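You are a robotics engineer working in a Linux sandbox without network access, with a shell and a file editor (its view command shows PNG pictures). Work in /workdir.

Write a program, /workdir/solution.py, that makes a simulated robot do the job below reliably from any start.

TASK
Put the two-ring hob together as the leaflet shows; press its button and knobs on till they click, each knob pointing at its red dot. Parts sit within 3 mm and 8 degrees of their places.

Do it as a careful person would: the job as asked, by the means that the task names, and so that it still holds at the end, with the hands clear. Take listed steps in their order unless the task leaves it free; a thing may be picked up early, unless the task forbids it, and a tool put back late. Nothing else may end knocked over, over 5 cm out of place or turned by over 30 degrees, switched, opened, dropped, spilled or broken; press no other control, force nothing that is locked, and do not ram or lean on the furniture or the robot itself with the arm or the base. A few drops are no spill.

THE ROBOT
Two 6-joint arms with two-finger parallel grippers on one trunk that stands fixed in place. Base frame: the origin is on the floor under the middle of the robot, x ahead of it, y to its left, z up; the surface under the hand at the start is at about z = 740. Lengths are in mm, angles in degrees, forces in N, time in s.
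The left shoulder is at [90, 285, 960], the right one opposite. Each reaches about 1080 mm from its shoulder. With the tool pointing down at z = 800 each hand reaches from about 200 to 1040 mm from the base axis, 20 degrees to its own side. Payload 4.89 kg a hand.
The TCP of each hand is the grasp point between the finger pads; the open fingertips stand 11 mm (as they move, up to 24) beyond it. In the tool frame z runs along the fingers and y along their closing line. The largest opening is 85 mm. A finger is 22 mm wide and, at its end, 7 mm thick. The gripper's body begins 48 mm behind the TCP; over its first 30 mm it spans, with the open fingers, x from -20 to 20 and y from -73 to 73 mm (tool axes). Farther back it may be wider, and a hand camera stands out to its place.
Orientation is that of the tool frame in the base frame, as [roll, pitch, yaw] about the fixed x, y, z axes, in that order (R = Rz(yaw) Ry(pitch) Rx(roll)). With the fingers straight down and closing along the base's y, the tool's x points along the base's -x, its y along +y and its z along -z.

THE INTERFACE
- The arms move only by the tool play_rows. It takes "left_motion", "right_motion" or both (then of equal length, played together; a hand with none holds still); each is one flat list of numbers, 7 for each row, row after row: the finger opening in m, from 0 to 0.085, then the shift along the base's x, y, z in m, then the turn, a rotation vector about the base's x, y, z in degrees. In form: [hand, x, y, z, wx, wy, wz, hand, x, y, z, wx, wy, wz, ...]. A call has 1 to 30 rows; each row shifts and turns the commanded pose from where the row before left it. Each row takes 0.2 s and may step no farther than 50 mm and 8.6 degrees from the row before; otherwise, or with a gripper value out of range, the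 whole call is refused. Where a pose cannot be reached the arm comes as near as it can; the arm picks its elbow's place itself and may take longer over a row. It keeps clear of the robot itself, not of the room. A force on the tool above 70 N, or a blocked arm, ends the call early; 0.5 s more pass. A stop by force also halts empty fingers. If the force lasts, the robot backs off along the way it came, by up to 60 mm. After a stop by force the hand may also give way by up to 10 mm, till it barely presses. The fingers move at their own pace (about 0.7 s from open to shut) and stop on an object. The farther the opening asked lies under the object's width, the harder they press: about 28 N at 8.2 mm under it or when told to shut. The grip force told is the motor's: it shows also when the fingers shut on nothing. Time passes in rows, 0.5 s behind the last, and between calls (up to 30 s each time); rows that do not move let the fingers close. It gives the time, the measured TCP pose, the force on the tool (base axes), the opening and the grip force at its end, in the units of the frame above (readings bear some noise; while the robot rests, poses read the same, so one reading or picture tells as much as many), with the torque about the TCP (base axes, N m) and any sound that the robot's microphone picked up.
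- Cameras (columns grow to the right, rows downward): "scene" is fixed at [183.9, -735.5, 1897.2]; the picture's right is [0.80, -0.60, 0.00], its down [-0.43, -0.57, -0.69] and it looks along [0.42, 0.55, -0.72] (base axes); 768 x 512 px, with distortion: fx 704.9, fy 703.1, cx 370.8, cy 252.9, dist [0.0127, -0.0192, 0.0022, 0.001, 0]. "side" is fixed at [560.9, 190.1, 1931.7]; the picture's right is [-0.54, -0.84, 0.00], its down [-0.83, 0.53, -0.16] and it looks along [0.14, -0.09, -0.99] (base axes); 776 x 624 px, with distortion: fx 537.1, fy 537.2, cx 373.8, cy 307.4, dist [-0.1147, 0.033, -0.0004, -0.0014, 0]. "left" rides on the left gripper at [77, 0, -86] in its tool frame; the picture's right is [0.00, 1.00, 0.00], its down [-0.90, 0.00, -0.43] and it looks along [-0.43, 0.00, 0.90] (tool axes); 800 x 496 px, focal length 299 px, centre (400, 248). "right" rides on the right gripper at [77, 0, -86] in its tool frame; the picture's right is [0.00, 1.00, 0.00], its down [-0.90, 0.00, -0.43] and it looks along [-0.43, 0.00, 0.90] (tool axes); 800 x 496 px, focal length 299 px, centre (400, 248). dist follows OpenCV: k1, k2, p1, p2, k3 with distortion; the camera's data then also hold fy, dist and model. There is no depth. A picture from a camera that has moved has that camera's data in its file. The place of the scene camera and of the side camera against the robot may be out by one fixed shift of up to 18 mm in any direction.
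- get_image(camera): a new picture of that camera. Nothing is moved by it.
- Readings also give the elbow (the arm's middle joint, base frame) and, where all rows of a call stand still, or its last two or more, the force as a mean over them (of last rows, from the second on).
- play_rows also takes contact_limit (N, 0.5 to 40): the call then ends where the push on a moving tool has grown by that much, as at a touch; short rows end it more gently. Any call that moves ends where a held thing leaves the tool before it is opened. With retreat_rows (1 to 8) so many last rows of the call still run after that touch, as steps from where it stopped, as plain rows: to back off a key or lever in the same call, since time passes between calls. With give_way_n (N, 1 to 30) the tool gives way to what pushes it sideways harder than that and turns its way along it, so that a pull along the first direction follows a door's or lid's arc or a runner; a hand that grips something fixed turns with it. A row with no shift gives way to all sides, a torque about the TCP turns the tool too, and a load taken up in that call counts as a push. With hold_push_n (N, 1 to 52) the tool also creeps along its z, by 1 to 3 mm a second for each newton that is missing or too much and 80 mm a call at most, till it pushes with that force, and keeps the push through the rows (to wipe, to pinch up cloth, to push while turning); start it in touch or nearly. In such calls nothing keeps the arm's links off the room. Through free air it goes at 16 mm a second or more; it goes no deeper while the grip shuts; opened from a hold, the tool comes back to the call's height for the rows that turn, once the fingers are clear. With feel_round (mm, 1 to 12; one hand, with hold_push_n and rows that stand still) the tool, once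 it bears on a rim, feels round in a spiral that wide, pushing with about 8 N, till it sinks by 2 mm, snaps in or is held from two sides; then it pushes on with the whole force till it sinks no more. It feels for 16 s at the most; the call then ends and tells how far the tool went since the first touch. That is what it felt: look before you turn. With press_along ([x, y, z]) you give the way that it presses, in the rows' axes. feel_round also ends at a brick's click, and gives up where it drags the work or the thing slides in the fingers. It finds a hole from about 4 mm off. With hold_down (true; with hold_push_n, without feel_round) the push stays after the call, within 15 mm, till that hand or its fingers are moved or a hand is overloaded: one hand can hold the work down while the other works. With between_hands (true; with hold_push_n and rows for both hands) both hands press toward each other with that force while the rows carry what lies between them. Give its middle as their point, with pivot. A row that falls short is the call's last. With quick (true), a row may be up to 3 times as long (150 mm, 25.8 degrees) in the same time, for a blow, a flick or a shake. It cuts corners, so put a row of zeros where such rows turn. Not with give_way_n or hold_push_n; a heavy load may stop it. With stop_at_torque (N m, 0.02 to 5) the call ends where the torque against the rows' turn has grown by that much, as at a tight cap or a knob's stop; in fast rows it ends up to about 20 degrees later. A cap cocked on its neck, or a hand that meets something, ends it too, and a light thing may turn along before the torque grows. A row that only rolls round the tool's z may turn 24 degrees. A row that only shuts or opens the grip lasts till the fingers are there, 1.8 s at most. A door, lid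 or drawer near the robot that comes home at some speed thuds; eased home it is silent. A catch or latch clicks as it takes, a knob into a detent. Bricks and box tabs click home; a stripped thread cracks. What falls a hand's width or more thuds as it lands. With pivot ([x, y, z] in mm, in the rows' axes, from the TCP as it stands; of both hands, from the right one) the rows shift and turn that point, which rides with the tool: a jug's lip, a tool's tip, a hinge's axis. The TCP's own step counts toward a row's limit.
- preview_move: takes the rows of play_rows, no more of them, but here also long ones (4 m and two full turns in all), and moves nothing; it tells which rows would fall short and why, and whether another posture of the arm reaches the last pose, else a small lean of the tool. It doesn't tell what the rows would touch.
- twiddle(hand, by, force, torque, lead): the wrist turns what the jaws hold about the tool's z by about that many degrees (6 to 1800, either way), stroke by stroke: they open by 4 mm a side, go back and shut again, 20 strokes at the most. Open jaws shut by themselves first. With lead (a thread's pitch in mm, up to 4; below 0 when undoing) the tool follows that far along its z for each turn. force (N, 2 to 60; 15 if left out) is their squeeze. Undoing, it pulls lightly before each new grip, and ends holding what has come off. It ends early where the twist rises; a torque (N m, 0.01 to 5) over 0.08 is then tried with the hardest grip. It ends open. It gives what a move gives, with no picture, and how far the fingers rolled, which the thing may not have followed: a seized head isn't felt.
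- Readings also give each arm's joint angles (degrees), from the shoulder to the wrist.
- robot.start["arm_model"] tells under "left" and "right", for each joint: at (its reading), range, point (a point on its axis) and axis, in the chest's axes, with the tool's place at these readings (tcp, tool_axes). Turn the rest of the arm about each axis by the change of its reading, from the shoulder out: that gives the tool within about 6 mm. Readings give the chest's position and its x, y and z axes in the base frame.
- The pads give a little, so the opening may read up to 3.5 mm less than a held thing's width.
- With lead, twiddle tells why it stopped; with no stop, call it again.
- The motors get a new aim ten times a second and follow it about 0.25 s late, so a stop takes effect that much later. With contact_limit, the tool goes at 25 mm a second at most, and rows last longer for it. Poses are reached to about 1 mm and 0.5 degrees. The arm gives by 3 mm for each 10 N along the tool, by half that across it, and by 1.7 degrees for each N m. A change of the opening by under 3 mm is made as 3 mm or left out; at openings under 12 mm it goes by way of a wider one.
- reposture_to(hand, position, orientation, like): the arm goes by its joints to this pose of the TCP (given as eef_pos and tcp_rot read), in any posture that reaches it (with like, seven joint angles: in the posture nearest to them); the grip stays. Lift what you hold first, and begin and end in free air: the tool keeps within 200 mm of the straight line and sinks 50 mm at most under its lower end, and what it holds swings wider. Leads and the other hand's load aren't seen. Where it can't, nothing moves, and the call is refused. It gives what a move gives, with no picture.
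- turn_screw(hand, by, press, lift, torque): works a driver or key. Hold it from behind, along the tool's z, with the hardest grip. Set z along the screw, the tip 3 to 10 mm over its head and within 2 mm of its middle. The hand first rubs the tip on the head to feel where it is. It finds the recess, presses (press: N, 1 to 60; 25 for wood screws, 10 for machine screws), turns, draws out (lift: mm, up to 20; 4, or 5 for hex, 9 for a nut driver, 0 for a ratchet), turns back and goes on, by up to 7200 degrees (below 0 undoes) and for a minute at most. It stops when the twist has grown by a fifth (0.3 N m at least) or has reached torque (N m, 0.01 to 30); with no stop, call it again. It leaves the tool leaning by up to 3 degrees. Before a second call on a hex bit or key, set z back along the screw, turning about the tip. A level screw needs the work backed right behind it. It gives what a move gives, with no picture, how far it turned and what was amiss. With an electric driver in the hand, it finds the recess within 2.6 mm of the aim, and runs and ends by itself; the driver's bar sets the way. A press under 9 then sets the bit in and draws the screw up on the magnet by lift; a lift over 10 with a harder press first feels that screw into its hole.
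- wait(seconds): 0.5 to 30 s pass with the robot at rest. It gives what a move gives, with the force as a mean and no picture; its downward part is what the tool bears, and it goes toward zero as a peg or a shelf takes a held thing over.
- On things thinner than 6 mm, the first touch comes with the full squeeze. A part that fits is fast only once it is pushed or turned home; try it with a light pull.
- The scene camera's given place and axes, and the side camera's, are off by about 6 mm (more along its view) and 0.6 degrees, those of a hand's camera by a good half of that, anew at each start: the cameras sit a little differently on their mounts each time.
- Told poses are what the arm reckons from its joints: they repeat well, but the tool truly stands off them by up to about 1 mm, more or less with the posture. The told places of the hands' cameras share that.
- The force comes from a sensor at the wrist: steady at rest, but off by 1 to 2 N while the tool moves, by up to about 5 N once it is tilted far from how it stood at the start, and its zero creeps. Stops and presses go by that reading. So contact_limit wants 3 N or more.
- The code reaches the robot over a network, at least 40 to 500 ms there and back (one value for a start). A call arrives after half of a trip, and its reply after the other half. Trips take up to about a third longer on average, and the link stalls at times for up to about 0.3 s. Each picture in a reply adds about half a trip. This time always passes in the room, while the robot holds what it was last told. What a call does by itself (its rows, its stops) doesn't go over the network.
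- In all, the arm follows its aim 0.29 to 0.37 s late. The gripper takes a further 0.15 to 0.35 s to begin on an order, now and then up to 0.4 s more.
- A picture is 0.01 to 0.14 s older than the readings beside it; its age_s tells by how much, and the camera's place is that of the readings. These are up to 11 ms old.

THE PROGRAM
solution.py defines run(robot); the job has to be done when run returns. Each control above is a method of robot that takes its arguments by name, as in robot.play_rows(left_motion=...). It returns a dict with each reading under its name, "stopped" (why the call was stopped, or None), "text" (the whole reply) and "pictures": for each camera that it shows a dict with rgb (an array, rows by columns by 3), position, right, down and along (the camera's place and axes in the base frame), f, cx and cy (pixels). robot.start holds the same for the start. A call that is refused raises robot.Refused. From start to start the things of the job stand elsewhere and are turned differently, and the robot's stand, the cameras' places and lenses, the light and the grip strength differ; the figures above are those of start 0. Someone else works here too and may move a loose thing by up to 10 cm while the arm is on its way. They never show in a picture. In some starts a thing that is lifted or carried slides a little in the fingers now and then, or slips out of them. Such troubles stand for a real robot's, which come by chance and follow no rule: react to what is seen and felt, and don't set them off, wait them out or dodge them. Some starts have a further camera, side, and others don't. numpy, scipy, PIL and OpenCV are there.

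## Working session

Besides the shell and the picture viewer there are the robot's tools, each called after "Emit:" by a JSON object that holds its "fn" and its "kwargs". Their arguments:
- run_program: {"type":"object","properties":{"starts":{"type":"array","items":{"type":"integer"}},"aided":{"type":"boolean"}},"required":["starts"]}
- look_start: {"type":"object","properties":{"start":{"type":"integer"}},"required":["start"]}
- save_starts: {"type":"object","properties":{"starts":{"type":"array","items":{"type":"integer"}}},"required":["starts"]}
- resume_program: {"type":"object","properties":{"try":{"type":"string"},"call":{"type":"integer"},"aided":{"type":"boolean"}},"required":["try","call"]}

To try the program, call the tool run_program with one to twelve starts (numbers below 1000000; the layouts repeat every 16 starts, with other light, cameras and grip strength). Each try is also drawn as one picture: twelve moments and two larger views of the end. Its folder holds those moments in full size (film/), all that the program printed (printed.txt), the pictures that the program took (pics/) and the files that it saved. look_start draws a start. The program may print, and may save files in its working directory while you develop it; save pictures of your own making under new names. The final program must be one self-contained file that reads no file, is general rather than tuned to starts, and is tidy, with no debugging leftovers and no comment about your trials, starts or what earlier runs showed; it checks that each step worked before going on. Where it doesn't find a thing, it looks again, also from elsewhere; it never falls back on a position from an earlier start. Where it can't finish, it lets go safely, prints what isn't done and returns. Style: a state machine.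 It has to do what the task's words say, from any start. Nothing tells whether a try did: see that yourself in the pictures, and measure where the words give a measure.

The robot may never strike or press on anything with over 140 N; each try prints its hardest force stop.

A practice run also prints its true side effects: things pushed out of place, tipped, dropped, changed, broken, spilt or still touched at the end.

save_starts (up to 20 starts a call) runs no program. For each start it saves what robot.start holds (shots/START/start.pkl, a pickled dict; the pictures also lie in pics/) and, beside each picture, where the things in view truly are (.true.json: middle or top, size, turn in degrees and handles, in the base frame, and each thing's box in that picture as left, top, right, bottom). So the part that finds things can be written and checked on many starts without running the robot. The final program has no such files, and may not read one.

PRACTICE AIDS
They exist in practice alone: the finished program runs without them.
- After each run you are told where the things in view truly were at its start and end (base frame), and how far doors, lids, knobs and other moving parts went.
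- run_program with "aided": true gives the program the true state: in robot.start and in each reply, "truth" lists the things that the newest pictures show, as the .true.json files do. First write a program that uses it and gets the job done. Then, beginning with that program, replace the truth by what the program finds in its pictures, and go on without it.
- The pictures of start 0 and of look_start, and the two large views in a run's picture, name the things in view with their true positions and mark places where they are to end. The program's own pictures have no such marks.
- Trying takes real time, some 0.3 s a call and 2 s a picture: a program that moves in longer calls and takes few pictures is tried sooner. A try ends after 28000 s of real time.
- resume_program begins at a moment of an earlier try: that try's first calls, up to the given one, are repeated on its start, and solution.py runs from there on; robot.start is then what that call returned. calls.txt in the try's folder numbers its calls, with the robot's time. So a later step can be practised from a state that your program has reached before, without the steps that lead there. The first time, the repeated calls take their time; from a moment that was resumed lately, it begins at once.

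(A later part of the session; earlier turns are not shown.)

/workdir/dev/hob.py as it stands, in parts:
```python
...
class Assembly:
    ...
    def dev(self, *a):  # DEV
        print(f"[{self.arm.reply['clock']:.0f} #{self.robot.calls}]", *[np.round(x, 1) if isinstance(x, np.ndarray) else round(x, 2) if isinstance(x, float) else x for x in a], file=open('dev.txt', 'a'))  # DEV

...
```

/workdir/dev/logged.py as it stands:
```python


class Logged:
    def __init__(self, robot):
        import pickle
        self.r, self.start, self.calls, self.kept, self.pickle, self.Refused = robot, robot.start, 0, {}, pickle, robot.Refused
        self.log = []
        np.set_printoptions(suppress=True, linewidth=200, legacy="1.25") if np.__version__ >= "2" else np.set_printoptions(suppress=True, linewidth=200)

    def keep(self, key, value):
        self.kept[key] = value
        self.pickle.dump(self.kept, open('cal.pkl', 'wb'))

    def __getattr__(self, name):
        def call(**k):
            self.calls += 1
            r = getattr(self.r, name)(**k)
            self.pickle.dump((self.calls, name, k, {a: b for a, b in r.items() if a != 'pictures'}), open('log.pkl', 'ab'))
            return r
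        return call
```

```bash
cd /workdir && cat > dev/sum.py <<'E'
import sys,re,glob
import numpy as np
def nums(s): return [float(x) for x in re.findall(r'-?\d+\.?\d*(?:e-?\d+)?',s)]
for run in sys.argv[1:]:
  for d in sorted(glob.glob(f'/workdir/runs/{run}*')):
    print('==',d.split('/')[-1]);cur=''
    for l in open(d+'/dev.txt'):
        t,rest=l.rstrip().split('] ',1);n=nums(rest);k=rest.split()[0]
        if not rest.startswith(' ') and 'yaw' in rest: cur=re.sub(r'\s+',' ',rest);continue
        bad=k in('TROUBLE','NOTE')
        if k=='seen': bad=max(map(abs,n[:3]))>3 or n[4]<.72
        if k=='grip': bad=max(map(abs,n[1:4]))>1.2 or n[4]<.6
        if k=='in': bad=max(map(abs,n[:3]))>1.0 or max(map(abs,n[3:5]))>2 or n[6]<.55
        if k=='hob': bad=max(map(abs,n[:3]))>1.5 or n[4]<.25
        if k=='touch': bad=abs(n[2]-(1.5 if re.match('(left|right) knob (left|right)|igniter',cur) else 0))>1.6 or max(map(abs,n[:2]))>1 or 'False' in rest
        if k=='pushed': bad='snap' not in rest
        if k=='placed': bad=np.hypot(*n[:2])>1.6 or abs(n[2])>1.5 or max(map(abs,n[3:5]))>2.5 or n[7]<.6
        if bad: print(t,cur[:60],'::',re.sub(r'\s+',' ',rest))
E
python3 dev/sum.py 010; grep -h -A9 'igniter' runs/010_start3/dev.txt
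```

```text
== 010_start0
[467 #290 right pan support right yaw 43.08 45.2 tilt 10 cost 0.34 :: TROUBLE the part is no longer where it was
[518 #316 right pan support right yaw 43.07 45.2 tilt 10 cost 0.34 :: TROUBLE the part is no longer where it was
[568 #342 right pan support right yaw 43.09 45.2 tilt 10 cost 0.34 :: TROUBLE the part is no longer where it was
[799 #480 right knob right yaw 130.0 317.0 tilt 10 cost 5.0 ::  touch at [-0.1 -0.1 12.4] [ 0.5 -0.3 0.5] True None
[801 #481 right knob right yaw 130.0 317.0 tilt 10 cost 5.0 ::  pushed [-0.1 -0.1 -0.3] [-1.6 -0.9 4.1] None
== 010_start1
[206 #116 large burner right yaw 40.0 60.0 tilt 35 cost 5.62 ::  grip 55.2 moved [1.4 1.3 0.8] 0.72 held [-15.8 0.8 35.3] free [ 0.1 -0. -0.5] [-0.3 0.4 0. ] 0.81
[269 #152 small burner left yaw -60.0 -40.0 tilt 28 cost 4.4 ::  touch at [ 0.3 0. 11.9] [-1.1 -0.4 -0.8] True None
[273 #155 small burner left yaw -60.0 -40.0 tilt 28 cost 4.4 ::  hob [-2.3 -0.5 -0.4] 0.01 0.65
[273 #155 small burner left yaw -60.0 -40.0 tilt 28 cost 4.4 ::  placed [ 3.3 -0.8 7.2] [-2.3 -1.7 0. ] 19.78 0.47
[306 #177 large flame ring left yaw -60.0 -50.0 tilt 10 cost 1.91 ::  placed [-0.3 -2. 1. ] [ 0.6 -1.3 0. ] 10.16 0.9
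[346 #200 small flame ring right yaw 30.0 30.0 tilt 10 cost 5.23 ::  touch at [ 0.9 -0.5 5.2] [-0.6 0.6 0.8] True None
[349 #203 small flame ring right yaw 30.0 30.0 tilt 10 cost 5.23 ::  placed [2.3 0.6 4.2] [ 0.9 -1.5 0. ] -0.18 0.79
[384 #221 large cap left yaw -80.0 -80.0 tilt 20 cost 5.49 ::  in hand [-0.2 0.6 1.3] [-1.1 -0.7 0. ] 0.97 0.75 57.2
[397 #231 large cap left yaw -80.0 -80.0 tilt 20 cost 5.49 ::  placed [-0.4 -2.2 -1.4] [-0.7 0.4 0. ] 0.25 1.0
[419 #241 small cap right yaw 380.0 360.0 tilt 10 cost 4.04 :: TROUBLE the part is no longer where it was
[500 #281 small cap right yaw 380.0 360.0 tilt 10 cost 4.04 ::  grip 44.8 moved [-0.1 1.4 0. ] 0.74 held [-3.5 0.9 30. ] free [-0.1 0.1 -0. ] [ 0. -0. 0.] 0.82
[518 #292 small cap right yaw 380.0 360.0 tilt 10 cost 4.04 ::  placed [ 0.7 1. -2.9] [-0.4 -3. 0. ] -19.91 0.83
[604 #341 right pan support right yaw 42.06 45.1 tilt 10 cost 0.27 ::  hob [-1.9 -0.4 -0.2] -0.04 0.35
[685 #388 right knob collar right yaw 150.0 150.0 tilt 0 cost 0.37 ::  placed [-0.6 1.1 2. ] [-1.3 -1.1 0. ] -0.13 0.81
[724 #409 left knob left yaw -170.0 -31.4 tilt 10 cost 4.07 ::  touch at [ 0.2 -0.4 11.9] [-0.1 -0.1 0.4] True None
[770 #435 right knob right yaw 80.0 233.2 tilt 10 cost 4.84 ::  touch at [ 0.5 0.3 11.3] [0.4 0. 0.3] True None
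== 010_start2
[301 #181 small flame ring right yaw 30.0 30.0 tilt 10 cost 1.89 ::  grip 43.6 moved [0.1 1.4 0. ] 0.69 held [-3.6 1. 30.1] free [ 0.2 0.4 -1. ] [-1.9 0.9 0. ] 0.72
[410 #248 small cap right yaw 30.0 20.0 tilt 0 cost 1.71 :: TROUBLE the right arm has no free way
[520 #313 left pan support left yaw -46.81 -45.2 tilt 20 cost 0.94 ::  in hand [-1.8 0. -0.3] [ 1.1 1. -0. ] 0.41 0.82 7.9
[530 #320 left pan support left yaw -46.81 -45.2 tilt 20 cost 0.94 ::  touch at [-0.4 0.1 4.4] [ 1.1 0.5 -0.6] True None
[571 #348 right pan support right yaw 42.81 45.0 tilt 10 cost 0.28 ::  hob [-1.9 0.1 0.2] 0.0 0.33
[571 #348 right pan support right yaw 42.81 45.0 tilt 10 cost 0.28 ::  placed [ 2.4 0.5 -0.2] [ 0.2 -0.1 0. ] 45.19 0.82
[717 #437 right knob right yaw 140.0 52.9 tilt 0 cost 3.39 ::  touch at [ 0. -0. 12.1] [0.4 0.1 1.4] True None
== 010_start3
[472 #270 left pan support left yaw -342.51 -314.9 tilt 20 cost 2.48 ::  hob [-1.7 -0.1 -0.1] 0.01 0.34
[484 #279 left pan support left yaw -342.51 -314.9 tilt 20 cost 2.48 ::  hob [-1.7 0.2 0.1] 0.02 0.44
[501 #286 right pan support right yaw 23.96 45.1 tilt 10 cost 0.19 ::  seen [-0.1 -0.6 0.3] -0.16 0.69 0.98
[637 #367 left knob left yaw -140.0 -161.1 tilt 0 cost 2.06 ::  touch at [-0.1 -0.1 12.4] [-0.3 -0.1 0.4] True None
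[656 #377 right knob right yaw 90.0 203.2 tilt 0 cost 3.07 ::  seen [59.5 10.1 0.8] 0.2 0.86 1.0
== 010_start4
[190 #121 large burner right yaw 60.0 80.0 tilt 20 cost 1.83 ::  touch at [ 0.3 0. 12.2] [-1.6 -0.7 -1.1] True None
[193 #124 large burner right yaw 60.0 80.0 tilt 20 cost 1.83 ::  placed [ 0.2 -0.6 13.2] [-1.6 0.3 0. ] 20.08 0.35
[281 #180 small flame ring right yaw 60.0 80.0 tilt 0 cost 1.5 ::  seen [24. 2.9 0. ] 0 0.78 1.0
[283 #182 small flame ring right yaw 60.0 80.0 tilt 0 cost 1.5 :: TROUBLE the part is no longer where it was
[377 #237 large cap left yaw -60.0 -30.0 tilt 20 cost 5.9 :: TROUBLE the part is no longer where it was
[437 #269 large cap left yaw -70.0 -40.0 tilt 20 cost 5.88 :: TROUBLE the part is no longer where it was
[615 #378 right pan support right yaw 29.68 44.9 tilt 20 cost 0.45 ::  seen [-0.3 0.1 0. ] 0.02 0.7 0.96
[630 #389 right pan support right yaw 29.68 44.9 tilt 20 cost 0.45 ::  in hand [ 0.2 -0.4 -0.5] [-0.2 -0.2 0. ] 0.33 0.83 7.9
[634 #391 right pan support right yaw 29.68 44.9 tilt 20 cost 0.45 ::  touch at [ 0.2 -0.2 15.8] [-1.3 -0.2 -2.6] True None
[637 #394 right pan support right yaw 29.68 44.9 tilt 20 cost 0.45 ::  placed [ 3.5 -0.1 12.1] [ 1. -1.1 0. ] 44.65 0.59
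[746 #463 left knob left yaw -190.0 -318.7 tilt 0 cost 3.74 ::  touch at [-0.2 -0.1 11.9] [ 0.3 -1.8 -0.8] True None
[790 #491 right knob right yaw 80.0 31.6 tilt 0 cost 2.8 ::  placed [ 0.9 0.4 -0.8] [ 1.3 -1.9 0. ] -1.41 0.35
[828 #517 igniter button left yaw -100.0 -90.0 tilt 0 cost 0.04 ::  placed [ 0.2 0.3 -2.2] [-1.3 -1.1 0. ] 10.42 0.91
== 010_start5
[353 #195 small flame ring right yaw 70.0 80.0 tilt 0 cost 1.73 ::  placed [0.8 0.6 2. ] [ 0.1 0.2 -0. ] 10.01 0.8
[500 #274 right pan support right yaw 38.82 44.9 tilt 10 cost 0.27 ::  grip 8.0 moved [-0.3 1.5 0.3] 0.75 held [32.8 1. 88.3] free [-0. -0. 0.1] [ 0. -0.3 0. ] 0.76
[520 #286 right pan support right yaw 38.82 44.9 tilt 10 cost 0.27 ::  placed [ 2. -0.6 0.5] [ 0.2 -0.3 0. ] 45.22 0.84
[639 #353 left knob left yaw -160.0 -161.8 tilt 0 cost 1.9 ::  touch at [-0.1 -0.3 12. ] [ 0.3 -0.3 0.9] True None
[677 #371 right knob right yaw 200.0 48.1 tilt 10 cost 3.87 ::  in hand [0.5 1.3 0.3] [ 0.3 0.5 -0. ] 0.78 0.73 34.0
[689 #398] igniter button left  yaw -90.0 -80.0 tilt 0 cost 0.08
[701 #403]    seen [ 0.6 -1.1 -0.8] 0 0.91 1.0
[708 #408]    grip 19.5 moved [-0.1  0.2 -0. ] 1.0 held [ 0.2 -0.  26.6] free [ 0.4 -0.  -0.5] [-0.2 -0.2  0. ] 1.0
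[713 #412]    in hand [-0.2  0.  -0.2] [ 0.  -0.2  0. ] 1.0 0.61 19.5
[713 #412]    hob [-0.2  0.1 -0.1] -0.02 0.28
[720 #416]    touch at [0.1 0.  1. ] [ 0.1 -0.2  0.8] True None
[722 #417]    pushed [ 0.2 -0.1 -0.3] [-5.5  2.8 24. ] snap
[726 #421]    hob [-0.3  0.  -0.3] -0.01 0.29
[726 #421]    placed [ 0.1 -0.5  0.1] [-0.3 -0.2  0. ] 10.14 0.94
```

```bash
cd /workdir && ls && cat build.sh && wc -l src/* && cat src/1_*.py src/2_*.py src/3_*.py
```

```text
__pycache__
build.sh
dev
pics
runs
shots
solution.py
src
start0
tools_summary.py
v
#!/bin/bash
# ./build.sh -> development build with logging; ./build.sh final -> clean program
cd /workdir; cat src/[0-9]*.py > dev/hob.py
if [ "$1" = final ]; then grep -v '# DEV$' dev/hob.py | cat -s | python3 dev/tidy.py > solution.py; else cat dev/hob.py dev/logged.py "$@" > solution.py; fi
python3 -m py_compile solution.py
  141 src/1_geometry.py
   89 src/2_hob.py
   50 src/3_gripper.py
  233 src/4_view.py
  176 src/5_parts.py
   61 src/6_bench.py
  143 src/7_arm.py
  175 src/8_plan.py
  272 src/9_job.py
 1340 total
"""Assembles the two-ring hob as its leaflet shows.

Lengths are in mm, angles in degrees, forces in N. Everything is found with the
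hand cameras, which are first calibrated on the holes in the hob's plate.
"""
import functools
import itertools
from dataclasses import dataclass, field, replace

import cv2
import numpy as np
from scipy.optimize import least_squares
from scipy.spatial.transform import Rotation

UP = np.array([0.0, 0.0, 1.0])


# ---------------------------------------------------------------- geometry

def vec(*values):
    return np.array(values, float)


def norm(v):
    return np.linalg.norm(v, axis=-1)


def unit(v):
    return v / np.maximum(norm(v), 1e-9)[..., None]


def wrap(angle, period=360):
    return (angle + period / 2) % period - period / 2


def bearing(v):
    return np.degrees(np.arctan2(v[..., 1], v[..., 0]))


def heading(angle):
    a = np.radians(angle)
    return np.stack([np.cos(a), np.sin(a), 0 * a], -1)


def turn(rotation_vector):
    return cv2.Rodrigues(np.radians(np.asarray(rotation_vector, float)))[0]


def turn_vector(matrix):
    return Rotation.from_matrix(matrix).as_rotvec(degrees=True)


def circle(radius, z=0.0, count=24):
    return radius * heading(np.arange(count) * 360 / count) + z * UP


def corners(box):
    return np.array(list(itertools.product(*zip(*box))), float)


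def box_gap(points, low, high):
    """The distance of points from a box, below zero inside it."""
    beyond = np.maximum(low - points, points - high)
    return norm(np.maximum(beyond, 0)) + np.minimum(beyond.max(-1), 0)


def ring_gap(points, outer, high, inner=-999, low=0):
    """The distance of points from an upright ring or cylinder."""
    return box_gap(np.stack([norm(points[..., :2]), points[..., 2]], -1), vec(inner, low), vec(outer, high))


@dataclass
class Frame:
    """A rigid placement: origin p and axes R."""
    p: np.ndarray
    R: np.ndarray = field(default_factory=lambda: np.eye(3))

    def __call__(self, points):
        return np.asarray(points, float) @ self.R.T + self.p

    def local(self, points):
        return (np.asarray(points, float) - self.p) @ self.R

    def __matmul__(self, other):
        return Frame(self(other.p), self.R @ other.R)

    def inverse(self):
        return Frame(-self.p @ self.R, self.R.T)

    def shifted(self, shift):
        return Frame(self.p + shift, self.R)

    @property
    def yaw(self):
        return float(bearing(self.R[:, 0]))

    @property
    def lean(self):
        """The rotation vector that takes the vertical to this frame's z."""
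        return unit(np.cross(UP, self.R[:, 2])) * self.tilt

    @property
    def tilt(self):
        return float(np.degrees(np.arccos(np.clip(self.R[2, 2], -1, 1))))


def level(p, yaw=0.0):
    return Frame(np.asarray(p, float), turn(yaw * UP))


@dataclass
class Pose:
    """A tool pose. yaw is the bearing of the camera's side, counted on through
    whole turns; tilt swings the fingers that way; lean is a small extra turn."""
    p: np.ndarray
    yaw: float
    tilt: float = 0.0
    lean: np.ndarray = field(default_factory=lambda: np.zeros(3))

    @property
    def frame(self):
        down = np.diag([1.0, -1.0, -1.0])
        return Frame(self.p, turn(self.lean) @ turn(self.yaw * UP) @ turn([0, -self.tilt, 0]) @ down)

    @staticmethod
    def of(frame, near_yaw):
        yaw = near_yaw + wrap(bearing(frame.R[:, 1]) + 90 - near_yaw)
        pose = Pose(frame.p, yaw, np.degrees(np.arctan2(frame.R[2, 0], -frame.R[2, 2])))
        return replace(pose, lean=turn_vector(frame.R @ pose.frame.R.T))

    def shifted(self, shift):
        return replace(self, p=self.p + shift)

    def at_height(self, z):
        return self.shifted((z - self.p[2]) * UP)

    def toward(self, other, share):
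        ends = zip((self.p, self.yaw, self.tilt, self.lean), (other.p, other.yaw, other.tilt, other.lean))
        return Pose(*(a + (b - a) * share for a, b in ends))


# ---------------------------------------------------------------- the hob and its parts
# Hob frame: origin on the plate midway between the burner posts, x to the back, y to the left.

TABLE_ABOUT = 740.0
PLATE_HEIGHT = 70.0
POST_Y = 96.0
STEM_X, STEM_Y = -104.0, 72.0
LEG_RADIUS = 66.0
HOLES = np.array([vec(0, s * POST_Y, 0) + LEG_RADIUS * heading(a) for s in (1, -1) for a in (45, 135, 225, 315)])
DOTS = np.array([[-78.0, STEM_Y, 0.2], [-78.0, -STEM_Y, 0.2]])
MARKS = np.vstack([HOLES, DOTS])
MARK_RADII = [4.65] * len(HOLES) + [2.55] * len(DOTS)
BODY = (vec(-130, -190, -PLATE_HEIGHT), vec(83, 190, 0))
GAS_INLET = (vec(84, -150, -50), vec(106, -110, -20))
STAND_BOARD = (vec(112, -224.5, -20), vec(400, 224.5, -10))
STAND_LEGS = (vec(120, -216, -PLATE_HEIGHT), vec(400, 216, -20))
LEAFLET_FOOT, LEAFLET_HALF_WIDTH, LEAFLET_TOP, LEAFLET_LEAN = vec(124, 0, -5), 210.0, 262.0, 28.0
OTHER_WORK = ((vec(85, 535, -PLATE_HEIGHT), vec(500, 999, LEAFLET_TOP)),
              (vec(-300, 660, -PLATE_HEIGHT), vec(500, 999, 150)))


@dataclass(frozen=True, eq=False)
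class Kind:
    """A kind of part. Its own frame has the origin under its middle, as it stands on the table."""
    name: str
    finish: str
    radius: float
    height: float
    width: float    # across the faces that the fingers hold
    band: tuple     # the heights between which those faces lie
    rims: tuple     # round walls as (radius, top, foot); a bore's radius is below zero
    face: tuple     # radius and height of a circle that shows its finish
    period: int = 0  # the turn after which it looks the same, if it isn't round


DISH = Kind("drip dish", "steel", 58, 15.4, 44, (2.5, 15.4),
            ((58, 9.7, 9.7), (-47.4, 2, 2), (22, 15.3, 15.3), (-18.2, 15.5, 15.5)), (38, 2))
LARGE_BURNER = Kind("large burner", "steel", 29, 26.6, 58, (14, 26), ((28.6, 26.6, 26.6), (-24, 26.6, 26.6)), (26.3, 26.6))
SMALL_BURNER = Kind("small burner", "steel", 23, 26.6, 46, (14, 26), ((22.6, 26.6, 26.6), (-18, 26.6, 26.6)), (20.3, 26.6))
LARGE_RING = Kind("large flame ring", "brass", 28, 14, 56, (4.5, 14), ((27.5, 14, 14), (-17.7, 14, 14)), (23, 14))
SMALL_RING = Kind("small flame ring", "brass", 22, 14, 44, (4.5, 14), ((21.5, 14, 14), (-11.7, 14, 14)), (17, 14))
LARGE_CAP = Kind("large cap", "black", 29, 14, 58, (4.5, 11.5), ((29, 11.5, 4.8),), (18, 13))
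SMALL_CAP = Kind("small cap", "black", 23, 14, 46, (4.5, 11.5), ((23, 11.5, 4.8),), (14, 13))
SUPPORT = Kind("pan support", "black", 70, 70, 7, (54, 70), ((68.7, 32, 23), (-61.8, 32, 23)), (65, 32), 90)
COLLAR = Kind("knob collar", "steel", 20, 9, 40, (0, 9), ((19.8, 9, 9), (-11.3, 9, 9)), (15.5, 9))
KNOB = Kind("knob", "black", 17, 28, 34, (2, 14), ((17, 14, 0.6),), (12, 14.5), 360)
BUTTON = Kind("button", "red", 10, 16, 20, (2, 15), ((9.55, 14.2, 0),), (5, 16))
KINDS = (DISH, LARGE_BURNER, SMALL_BURNER, LARGE_RING, SMALL_RING, LARGE_CAP, SMALL_CAP,
         SUPPORT, COLLAR, KNOB, BUTTON)

BAR = (vec(30.3, -3.6, 61), vec(70, 3.6, 70))
LEG = (vec(62, -3.6, 9), vec(70, 3.6, 70))
BAR_GRIP = 44.0
POINTER = (vec(2.5, -1.55, 27.9), vec(15.7, 1.55, 28))


@dataclass(frozen=True, eq=False)
class Slot:
    """Where a part belongs, in the hob's frame."""
    name: str
    kind: Kind
    seat: Frame
    entry: float    # how far above its seat the part begins to fit
    hover: float    # how far above its seat it is lined up
    on: "Slot" = None
    clicks: bool = False


def leaflet_order():
    sides = (("left", 1), ("right", -1))
    dishes = [Slot(f"{side} drip dish", DISH, level((0, s * POST_Y, 0)), 18.5, 32) for side, s in sides]

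    def stack(kinds, below, z, entry, loosely=True):
        return [Slot(kind.name, kind, level((0, s * POST_Y, z)), entry, entry + 16, under if loosely else None)
                for kind, under, (_, s) in zip(kinds, below, sides)]

    burners = stack((LARGE_BURNER, SMALL_BURNER), dishes, 3.9, 14.6, False)
    rings = stack((LARGE_RING, SMALL_RING), burners, 26.5, 4.5)
    caps = stack((LARGE_CAP, SMALL_CAP), rings, 35.1, 5)
    supports = [Slot(f"{side} pan support", SUPPORT, level((0, s * POST_Y, -8.5), 45), 8.5, 34) for side, s in sides]
    collars = [Slot(f"{side} knob collar", COLLAR, level((STEM_X, s * STEM_Y, 0)), 7, 34) for side, s in sides]
    knobs = [Slot(f"{side} knob", KNOB, level((STEM_X, s * STEM_Y, 9)), 13, 27, clicks=True) for side, s in sides]
    button = Slot("igniter button", BUTTON, level((STEM_X, 0, 2)), 10, 24, clicks=True)
    return dishes + burners + rings + caps + supports + collars + knobs + [button]


SLOTS = leaflet_order()


# ---------------------------------------------------------------- the gripper's shape

FULL_OPENING = 85.0
PAD_HALF_WIDTH = 11.0
CAMERA_IN_TOOL = vec(77, 0, -86)


def tip_reach(opening):
    """How far the fingertips stand beyond the TCP."""
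    return float(np.interp(opening, [8, 20, 34, 46, 58, 70, 85], [24.4, 24.3, 23.4, 21.7, 19.4, 16.4, 10.9]))


def gripper_pieces(opening):
    """Convex pieces of the gripper, each as (outline in the tool's y and z, half its thickness in x)."""
    y, z = opening / 2, tip_reach(opening)
    crank = (np.interp(opening, [0, 85], [61, 68]), np.interp(opening, [0, 85], [-62, -88]))
    finger = [([(y, z), (y + 7, z), (y + 7, z - 38), (y, z - 38)], PAD_HALF_WIDTH),
              ([(y + 7, z - 12), (y + 14, z - 34), (y + 2, z - 40)], 8.0),
              ([(y + 14, z - 34), (y + 32, z - 49), crank, (30, -84), (y + 2, z - 42)], 14.0),
              ([(y + 1, z - 42), (y + 14, z - 46), (22, -80), (6, -76)], 20.0)]
    mirrored = [([(-a, b) for a, b in outline], half) for outline, half in finger]
    return finger + mirrored + [([(-40, -63), (40, -63), (42, -140), (-42, -140)], 34.0)]


@functools.lru_cache(None)
def hand_points(opening):
    """Points all over the gripper, its camera and the wrist's end, in the tool's frame."""
    points = [CAMERA_IN_TOOL + corners(((-14, -16, -30), (24, 16, 6)))]
    points += [circle(45, z, 12) for z in range(-240, -130, 25)]
    for outline, half in gripper_pieces(opening):
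        for a, b in zip(outline, outline[1:] + outline[:1]):
            edge = np.linspace(a, b, int(norm(np.subtract(a, b)) / (4 + half / 4)) + 1, endpoint=False)
            points += [np.c_[np.full(len(edge), x), edge] for x in np.linspace(-half, half, int(half / 6) + 2)]
    return np.vstack(points)


def grasp_pose(kind, frame, yaw, tilt, lowest):
    """The tool's pose with its pads on a part and their tips down to the part's height lowest."""
    contact = -PAD_HALF_WIDTH * np.clip(tilt / 55, -0.55, 0.55) * (kind is not SUPPORT)
    axes = Pose(np.zeros(3), yaw, tilt).frame
    reach = tip_reach(kind.width)
    p = -axes(vec(contact, 0, reach)) - BAR_GRIP * heading(yaw) * (kind is SUPPORT)
    p[2] = lowest - axes([(x, 0, reach) for x in (-PAD_HALF_WIDTH, PAD_HALF_WIDTH)])[:, 2].min()
    return Pose(frame.p + turn(frame.lean) @ p, yaw, tilt, frame.lean)


def open_for(kind):
    return max(kind.width + 10, 22)
```

```bash
cd /workdir && cat src/4_*.py src/5_*.py
```

```text
# ---------------------------------------------------------------- pictures

def camera_frame(told, mount):
    """The camera's true frame, from the told one and the error of its mount."""
    return told @ Frame(mount[:3], turn(mount[3:]))


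def pinhole(camera, lens, points):
    q = camera.local(points)
    return lens[1:] + lens[0] * q[..., :2] / np.maximum(q[..., 2:], 1.0)


def sample(image, uv, outside=0):
    """Bilinear samples of an image at an array of pixel positions."""
    flat = np.clip(uv, -9, 9999).astype(np.float32).reshape(-1, uv.shape[-2], 2)
    values = cv2.remap(image, flat, None, cv2.INTER_LINEAR, borderValue=outside)
    return values.reshape(uv.shape[:-1] + image.shape[2:])


class View:
    """One picture of a hand camera, with the gripper masked out."""

    def __init__(self, picture, mount, opening):
        axes = np.array([picture[k] for k in ("right", "down", "along")], float).T
        self.told = Frame(np.array(picture["position"], float), Rotation.from_matrix(axes).as_matrix())
        self.camera = camera_frame(self.told, mount)
        self.lens = vec(picture["f"], picture["cx"], picture["cy"])
        self.rgb = cv2.GaussianBlur(np.asarray(picture["rgb"], np.float32), (0, 0), 0.7)
        self.tone = 40 * np.log(self.rgb + 25)
        self.free = np.zeros(self.rgb.shape[:2], np.float32)
        self.free[3:-3, 3:-3] = 1
        self._mask_gripper(opening)

    def _mask_gripper(self, opening):
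        pitch = np.radians(25.45)
        axes = np.array([[0, 1, 0], [-np.cos(pitch), 0, -np.sin(pitch)], [-np.sin(pitch), 0, np.cos(pitch)]]).T
        tool = self.told @ Frame(CAMERA_IN_TOOL, axes).inverse()
        for outline, half in gripper_pieces(opening):
            self.mask(tool([(x, y, z) for y, z in outline for x in (-half, half)]))

    def mask(self, points, margin=4):
        """Hides the convex body with these corners."""
        hull = cv2.convexHull(np.clip(self.project(points), -5000, 5000).astype(np.int32))
        cv2.fillConvexPoly(self.free, hull, 0)
        cv2.polylines(self.free, [hull], True, 0, 2 * margin)

    def project(self, points):
        return pinhole(self.camera, self.lens, points)

    def sees(self, points):
        return sample(self.free, self.project(points)) > 0.99

    def colours(self, points):
        """The colours at those of the points that are in sight."""
        return sample(self.rgb, self.project(points))[self.sees(points)]

    def pixel_size(self, point):
        return norm(point - self.camera.p) / self.lens[0]


@dataclass
class Edges:
    """Points on a thing's edges in its own frame, with the edges' directions. Where
    polarity is 1 the picture is brighter to the right of that direction, seen from above."""
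    points: np.ndarray
    tangents: np.ndarray
    polarity: np.ndarray

    def __add__(self, other):
        return Edges(np.vstack([self.points, other.points]), np.vstack([self.tangents, other.tangents]),
                     np.r_[self.polarity, other.polarity])

    def __getitem__(self, keep):
        return Edges(self.points[keep], self.tangents[keep], self.polarity[keep])

    def __len__(self):
        return len(self.points)

    def in_picture(self, view, frame):
        """Their pixel positions and the normals there."""
        uv = view.project(frame(self.points))
        along = unit(view.project(frame(self.points + 0.1 * self.tangents)) - uv)
        return uv, np.stack([-along[:, 1], along[:, 0]], -1)


def round_edge(radius, z, count=40, polarity=0):
    points = circle(radius, z, count)
    return Edges(points, unit(np.cross(UP, points)), np.full(count, polarity))


def straight_edge(start, end, count, polarity=0):
    points = np.linspace(start, end, count)
    return Edges(points, np.tile(unit(points[-1] - points[0]), (count, 1)), np.full(count, polarity))


def trace(view, uv, normals, polarity, reach):
    """For each point: how far along its normal the picture's edge lies, and whether there is one."""
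    steps = np.arange(-reach - 1.0, reach + 1.01, 0.5)
    profile = sample(view.rgb, uv[:, None] + steps[:, None] * normals[:, None])
    slope = profile[:, 2:] - profile[:, :-2]
    strength = norm(slope)
    strength[polarity[:, None] * slope.sum(-1) < 0] = 0
    before, middle, after = strength[:, :-2], strength[:, 1:-1], strength[:, 2:]
    places = steps[2:-2]
    merit = np.where((middle >= before) & (middle > after), middle, 0) / (1 + (places / reach) ** 2)
    rows, best = np.arange(len(uv)), merit.argmax(1)
    a, b, c = before[rows, best], middle[rows, best], after[rows, best]
    offset = places[best] + 0.25 * np.clip((a - c) / np.minimum(a - 2 * b + c, -1e-6), -1, 1)
    return offset, (merit[rows, best] > 0) & (b > 2.5 + 0.01 * profile.mean((1, 2)))


def fit_edges(views, outline, start, freedom, reaches=(3, 2, 1.5)):
    """Moves a frame till the edges given by outline(view, frame) lie on those of the pictures.

    freedom holds how far each of x, y, z and the three turns may plausibly be off.
    Returns the frame and the share of the edge points in sight that agree with it.
    """
    freedom = np.asarray(freedom, float)
    change, frame, share = np.zeros(6), start, 0.0
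    for reach in reaches:
        slopes, misses, in_sight = [], [], 0
        for view in views:
            edges = outline(view, frame)
            edges = edges[view.sees(frame(edges.points))]
            in_sight += len(edges)
            if len(edges) < 6:
                continue
            uv, normals = edges.in_picture(view, frame)
            offset, found = trace(view, uv, normals, edges.polarity, reach)
            points = frame(edges.points)
            shifts = np.stack([((view.project(points + 0.1 * e) - uv) * normals).sum(1) * 10 for e in np.eye(3)], 1)
            slope = np.hstack([shifts, np.radians(np.cross(points - frame.p, shifts))])
            slopes.append(slope[found])
            misses.append(offset[found] + slope[found] @ change)
        if sum(map(len, misses)) < 6:
            return start, 0.0
        slope, miss = np.vstack(slopes) * freedom, np.concatenate(misses)
        for scale in (reach, reach / 2, 0.5, 0.5):
            weight = 1 / (1 + ((miss - np.vstack(slopes) @ change) / scale) ** 2) ** 2
            change = freedom * np.linalg.solve((slope.T * weight) @ slope + np.eye(6), (slope.T * weight) @ miss)
        frame = Frame(start.p + change[:3], turn(change[3:]) @ start.R)
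        share = np.sum(abs(miss - np.vstack(slopes) @ change) < 0.8) / in_sight
    return frame, float(share)


def grid(reach, step):
    """Level offsets on a square grid, as an array of rows and columns."""
    ticks = np.arange(-np.ceil(reach / step), np.ceil(reach / step) + 1) * step
    x, y = np.meshgrid(ticks, ticks, indexing="ij")
    return np.stack([x, y, 0 * x], -1)


def peaks(score, least, spacing, most):
    """Row and column of the highest local maxima."""
    top = (score >= cv2.dilate(score, np.ones((spacing, spacing), np.uint8))) & (score > least)
    places = np.argwhere(top)
    return [tuple(k) for k in places[np.argsort(-score[top])[:most]]]


# ---------------------------------------------------------------- finding the hob

def find_hob(view, plate_z):
    """The hob's frame, from the pattern of dark holes in its plate; None if it isn't in view."""
    step = 1.5
    ahead = view.camera.p + view.camera.R[:, 2] * (plate_z - view.camera.p[2]) / view.camera.R[2, 2]
    places = ahead + grid(480, step)
    tone = sample(view.tone[..., 1], view.project(places))
    tone[~view.sees(places)] = 0
    rim = cv2.circle(np.zeros((15, 15), np.uint8), (7, 7), 7, 1)
    darkness = cv2.erode(tone, rim) - cv2.blur(tone, (3, 3))
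    darkness[tone == 0] = 0
    spots = np.array([complex(*places[k][:2]) for k in peaks(darkness, 10, 9, 60)])
    model = HOLES[:, 0] + 1j * HOLES[:, 1]
    best, matches = None, 5.0
    for a, b in itertools.permutations(spots, 2):
        for m, n in itertools.combinations(model, 2):
            factor = (b - a) / (n - m)
            if abs(abs(factor) - 1) < 0.06 and factor.real > 0.5:
                gaps = abs((a + (model - m) * factor)[:, None] - spots).min(1)
                count = np.sum(np.maximum(0, 1 - (gaps / 5) ** 2))
                if count > matches:
                    best, matches = (a - m * factor, factor), count
    if best is None:
        return None
    origin = view.camera.p + (vec(best[0].real, best[0].imag, plate_z) - view.camera.p) / abs(best[1])
    return level(origin, np.degrees(np.angle(best[1])))


def find_marks(view, hob, reach):
    """Pixel positions of the holes and red dots that are wholly in sight, by their numbers."""
    found = {}
    for k, (mark, radius) in enumerate(zip(hob(MARKS), MARK_RADII)):
        pixel = view.pixel_size(mark)
        if radius < 2.5 * pixel or not view.sees(mark + circle(radius + 2)).all():
            continue
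        places = (mark + grid(reach, 0.7)).reshape(-1, 1, 3)
        inner, outer = (sample(view.tone[..., 1], view.project(places + circle(r, 0, 12)))
                        for r in (0.6 * radius, radius + 2 * pixel))
        contrast = np.percentile(outer, 20, axis=1) - inner.mean(1)
        if contrast.max() < 10:
            continue
        rim = round_edge(radius, 0, 20, 1)
        frame, share = fit_edges([view], lambda *_: rim, Frame(places[contrast.argmax(), 0]), [9, 9, 0, 0, 0, 0])
        if share >= 0.9:
            found[k] = view.project(frame.p)
    return found


def fit_hob(views, sightings, hob, mount, hob_freedom, mount_freedom):
    """The hob's frame and the camera's mount error that explain the sighted marks best.

    Returns them with the median miss in pixels. Each view may be a little off by itself.
    """
    scale = np.r_[hob_freedom, mount_freedom, np.full(3 * len(views), 0.25)]

    def unpack(x):
        x = x * scale
        return level(hob.p + x[:3], hob.yaw + x[3]), mount + x[4:10], x[10:].reshape(-1, 3)

    def misses(x):
        frame, error, offsets = unpack(x)
        return np.concatenate([
            (pinhole(camera_frame(view.told, error), view.lens, frame(MARKS[list(seen)]) + offset)
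             - list(seen.values())).ravel() for view, seen, offset in zip(views, sightings, offsets)])

    def residuals(x):
        miss = misses(x) / 0.25
        return np.r_[miss / (1 + (miss / 3) ** 2) ** 0.25, x]

    best = least_squares(residuals, np.zeros(len(scale))).x
    return unpack(best)[:2] + (float(np.median(abs(misses(best)))),)


# ---------------------------------------------------------------- finding the parts

@dataclass(eq=False)
class Part:
    """A part as it was last seen, with the shares of its edges that matched and that were in sight."""
    kind: Kind
    frame: Frame
    share: float = 1.0
    in_sight: float = 1.0

    @property
    def merit(self):
        """Grows with how much of the picture the part explains."""
        return self.share ** 2 * (self.in_sight * sum(24 + abs(rim[0]) for rim in self.kind.rims)) ** 0.5

    def gap(self, points):
        q = self.frame.local(points)
        if self.kind is SUPPORT:
            level_part = np.sort(abs(q[..., :2]))[..., ::-1]
            folded = np.concatenate([level_part, q[..., 2:]], -1)
            return np.min([box_gap(folded, *BAR), box_gap(folded, LEG[0] * (1, 1, 0), LEG[1]),
                           ring_gap(q, 69, 32, 62, 23)], 0)
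        if self.kind is DISH:
            return np.min([ring_gap(q, 58, 2), ring_gap(q, 58, 10, 49), ring_gap(q, 22, 15.4)], 0)
        return ring_gap(q, self.kind.radius, self.kind.height)

    def points(self):
        """Points around the part."""
        kind = self.kind
        if kind is SUPPORT:
            legs = [level(np.zeros(3), yaw)([(66, 0, 0), (70, 0, 10), (70, 0, 50), (70, 0, 70), (31, 0, 61)])
                    for yaw in (0, 90, 180, 270)]
            return self.frame(np.vstack(legs + [circle(r, 23, 36) for r in (62, 69)]))
        return self.frame(np.vstack([circle(kind.radius, 0), circle(kind.radius / 2, 0, 8),
                                     circle(kind.radius, kind.rims[0][1])]))


def wall_edges(eye, radius, top, foot, polarity):
    """A round wall's outline from the eye: its foot where it faces the eye, else its top."""
    edges = round_edge(abs(radius), top, int(24 + abs(radius)), polarity * int(np.sign(radius)))
    facing = np.sign(radius) * ((eye - edges.points) * edges.points)[:, :2].sum(1) > 0
    edges.points[facing, 2] = foot
    return edges


def box_edges(eye, box, yaw, polarity):
    """The outline from the eye of a box that is turned about the part's axis."""
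    axes = turn(yaw * UP)
    eye, bounds = eye @ axes, np.array(box)
    faces = [(a, s, (eye[a] - bounds[s, a]) * (2 * s - 1) > 0) for a in range(3) for s in (0, 1)]
    outline = []
    for (a, s, seen), (b, t, also_seen) in itertools.permutations(faces, 2):
        if a != b and seen and not also_seen:
            ends = bounds.copy()
            ends[:, a], ends[:, b] = bounds[s, a], bounds[t, b]
            along = np.cross(np.eye(3)[a] * (2 * s - 1), np.eye(3)[b] * (2 * t - 1))
            start, end = ends[::int(along.sum())]
            count = int(norm(end - start) / 3)
            if count:
                points = start + np.outer((np.arange(count) + 0.5) / count, end - start)
                outline.append(Edges(points @ axes.T, np.tile(axes @ along, (count, 1)), np.full(count, polarity)))
    return sum(outline[1:], outline[0])


def outline_of(kind):
    """The function that gives the edges which a part of this kind shows to a view."""
    def outline(view, frame):
        eye = frame.local(view.camera.p)
        pieces = [wall_edges(eye, *rim, int(kind is SUPPORT)) for rim in kind.rims]
        if kind is SUPPORT:
            pieces += [box_edges(eye, box, yaw, 1) for box in (BAR, LEG) for yaw in (0, 90, 180, 270)]
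        if kind is KNOB:
            pieces.append(box_edges(eye, POINTER, 0, -1))
        return sum(pieces[1:], pieces[0])
    return outline


def roundness(view, places, step, rims):
    """For each place on a grid: how well the picture's edges run along these rims around it, up to 1."""
    score = 0
    for radius, top, _ in rims:
        uv = view.project(places + top * UP)
        tone = sample(view.tone, uv)
        slope = cv2.Sobel(tone, -1, 0, 1, scale=1 / 8) + 1j * cv2.Sobel(tone, -1, 1, 0, scale=1 / 8)
        doubled = (slope ** 2).sum(-1)
        doubled *= cv2.erode(sample(view.free, uv), None) / (abs(doubled) + 2 * step ** 2)
        offsets = grid(abs(radius) + 2 * step, step)
        ring = np.maximum(0, 1 - abs(norm(offsets) - abs(radius)) / (1.3 * step))
        kernel = ring / ring.sum() * np.exp(2j * np.radians(bearing(offsets)))
        score = score + sum(cv2.filter2D(np.float32(half(doubled)), -1, half(kernel), borderType=cv2.BORDER_CONSTANT)
                            for half in (np.real, np.imag))
    return score / len(rims)


def has_finish(view, kind, frame):
    """Whether the colour of the part's face, taken against the ground around it, suits its kind."""
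    face = view.colours(frame(circle(*kind.face)))
    ground = view.colours(frame(np.vstack([circle(kind.radius + gap) for gap in (8, 14, 20)])))
    if len(face) < 5 or len(ground) < 5:
        return False
    red, green, blue = np.log((np.median(face, 0) + 8) / (np.percentile(ground, 65, axis=0) + 8))
    return {"steel": green > -0.35 and blue - red > 0.15,
            "black": green < (0.1 if kind is SUPPORT else -0.1) and blue - red > 0.1,
            "brass": green - red > -0.3 and (blue - red < 0.1 or green > 0.3),
            "red": green - red < -0.35}[kind.finish]


def with_yaw(view, kind, frame):
    """The frame turned about its axis to where the knob's white mark or the support's bars are seen."""
    if not kind.period:
        return frame
    yaws = np.arange(0, kind.period, 2.0)
    if kind is KNOB:
        spokes, sign = np.linspace(4, 14, 8)[:, None] * heading(yaws)[:, None] + kind.height * UP, 1
    else:
        bars = heading(yaws[:, None, None] + np.arange(0, 360, 90)[:, None]) * np.linspace(32, 66, 12)[:, None]
        spokes, sign = bars.reshape(len(yaws), -1, 3) + 67 * UP, -1
    tone = sample(view.tone, view.project(frame(spokes))).mean((1, 2))
    return frame @ level(np.zeros(3), yaws[np.argmax(sign * tone)])


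def fit_part(view, kind, start, shift, sink=0.0, lean=0.0, reaches=(3, 2, 1.5)):
    """The part fitted to a picture from a start that may be off sideways, in height and in lean."""
    outline = outline_of(kind)
    frame, share = fit_edges([view], outline, start, [shift, shift, sink, lean, lean, 5 * bool(kind.period)], reaches)
    in_sight = view.sees(frame(outline(view, frame).points)).mean()
    return Part(kind, frame, share / (0.75 if kind is SUPPORT else 1), in_sight)


def fit_hanging_support(view, upright):
    """A support that leans because some of its legs hang over the table's edge."""
    ring, fits = upright(28 * UP), []
    for tilt, way in itertools.product((9, 18), range(0, 360, 45)):
        drop = 45 * np.sin(np.radians(tilt))
        centre = ring + (ring - view.camera.p) * drop / (view.camera.p[2] - ring[2])
        start = Frame(centre, turn(tilt * heading(way))) @ Frame(-28 * UP)
        fits.append(fit_part(view, SUPPORT, with_yaw(view, SUPPORT, start), 5, 5, 5, (8, 6, 4, 2, 1.5)))
    return max(fits, key=lambda part: part.share)


def overlap(a, b):
    return norm((a.frame.p - b.frame.p)[:2]) < 0.85 * (a.kind.radius + b.kind.radius) - 30 * (SUPPORT in (a.kind, b.kind))


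def find_parts(view, kinds, centre, reach):
    """The parts of these kinds that stand within reach of centre, at its height."""
    step = float(np.clip(view.pixel_size(centre), 0.7, 1.2))
    found = []
    for kind in kinds:
        places = centre + grid(reach + kind.radius, step)
        score = roundness(view, places, step, kind.rims)
        score[norm(places - centre) > reach] = 0
        for peak in peaks(score, 0.2 if kind is SUPPORT else 0.35, 15, 3 if kind is SUPPORT else 8):
            part = fit_part(view, kind, with_yaw(view, kind, Frame(places[peak])), 3)
            if kind is SUPPORT and part.share < 0.7 and part.in_sight > 0.6 and not any(
                    overlap(part, other) for other in found):
                part = max(part, fit_hanging_support(view, part.frame), key=lambda fit: fit.share)
            if part.share > 0.68 and part.in_sight > 0.55 and has_finish(view, kind, part.frame):
                found.append(part)
    kept = []
    for part in sorted(found, key=lambda part: -part.merit):
        if not any(overlap(part, other) for other in kept):
            kept.append(part)
    return kept


def plate_outline(view, hob):
    """The holes, the red dots and those edges of the plate that hide its sides."""
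    edges = box_edges(hob.local(view.camera.p), BODY, 0, -1)[::4]
    edges = edges[edges.points[:, 2] == 0]
    for mark, radius in zip(MARKS, MARK_RADII):
        rim = round_edge(radius, 0, 12, 1)
        edges += replace(rim, points=rim.points + mark)
    return edges
```

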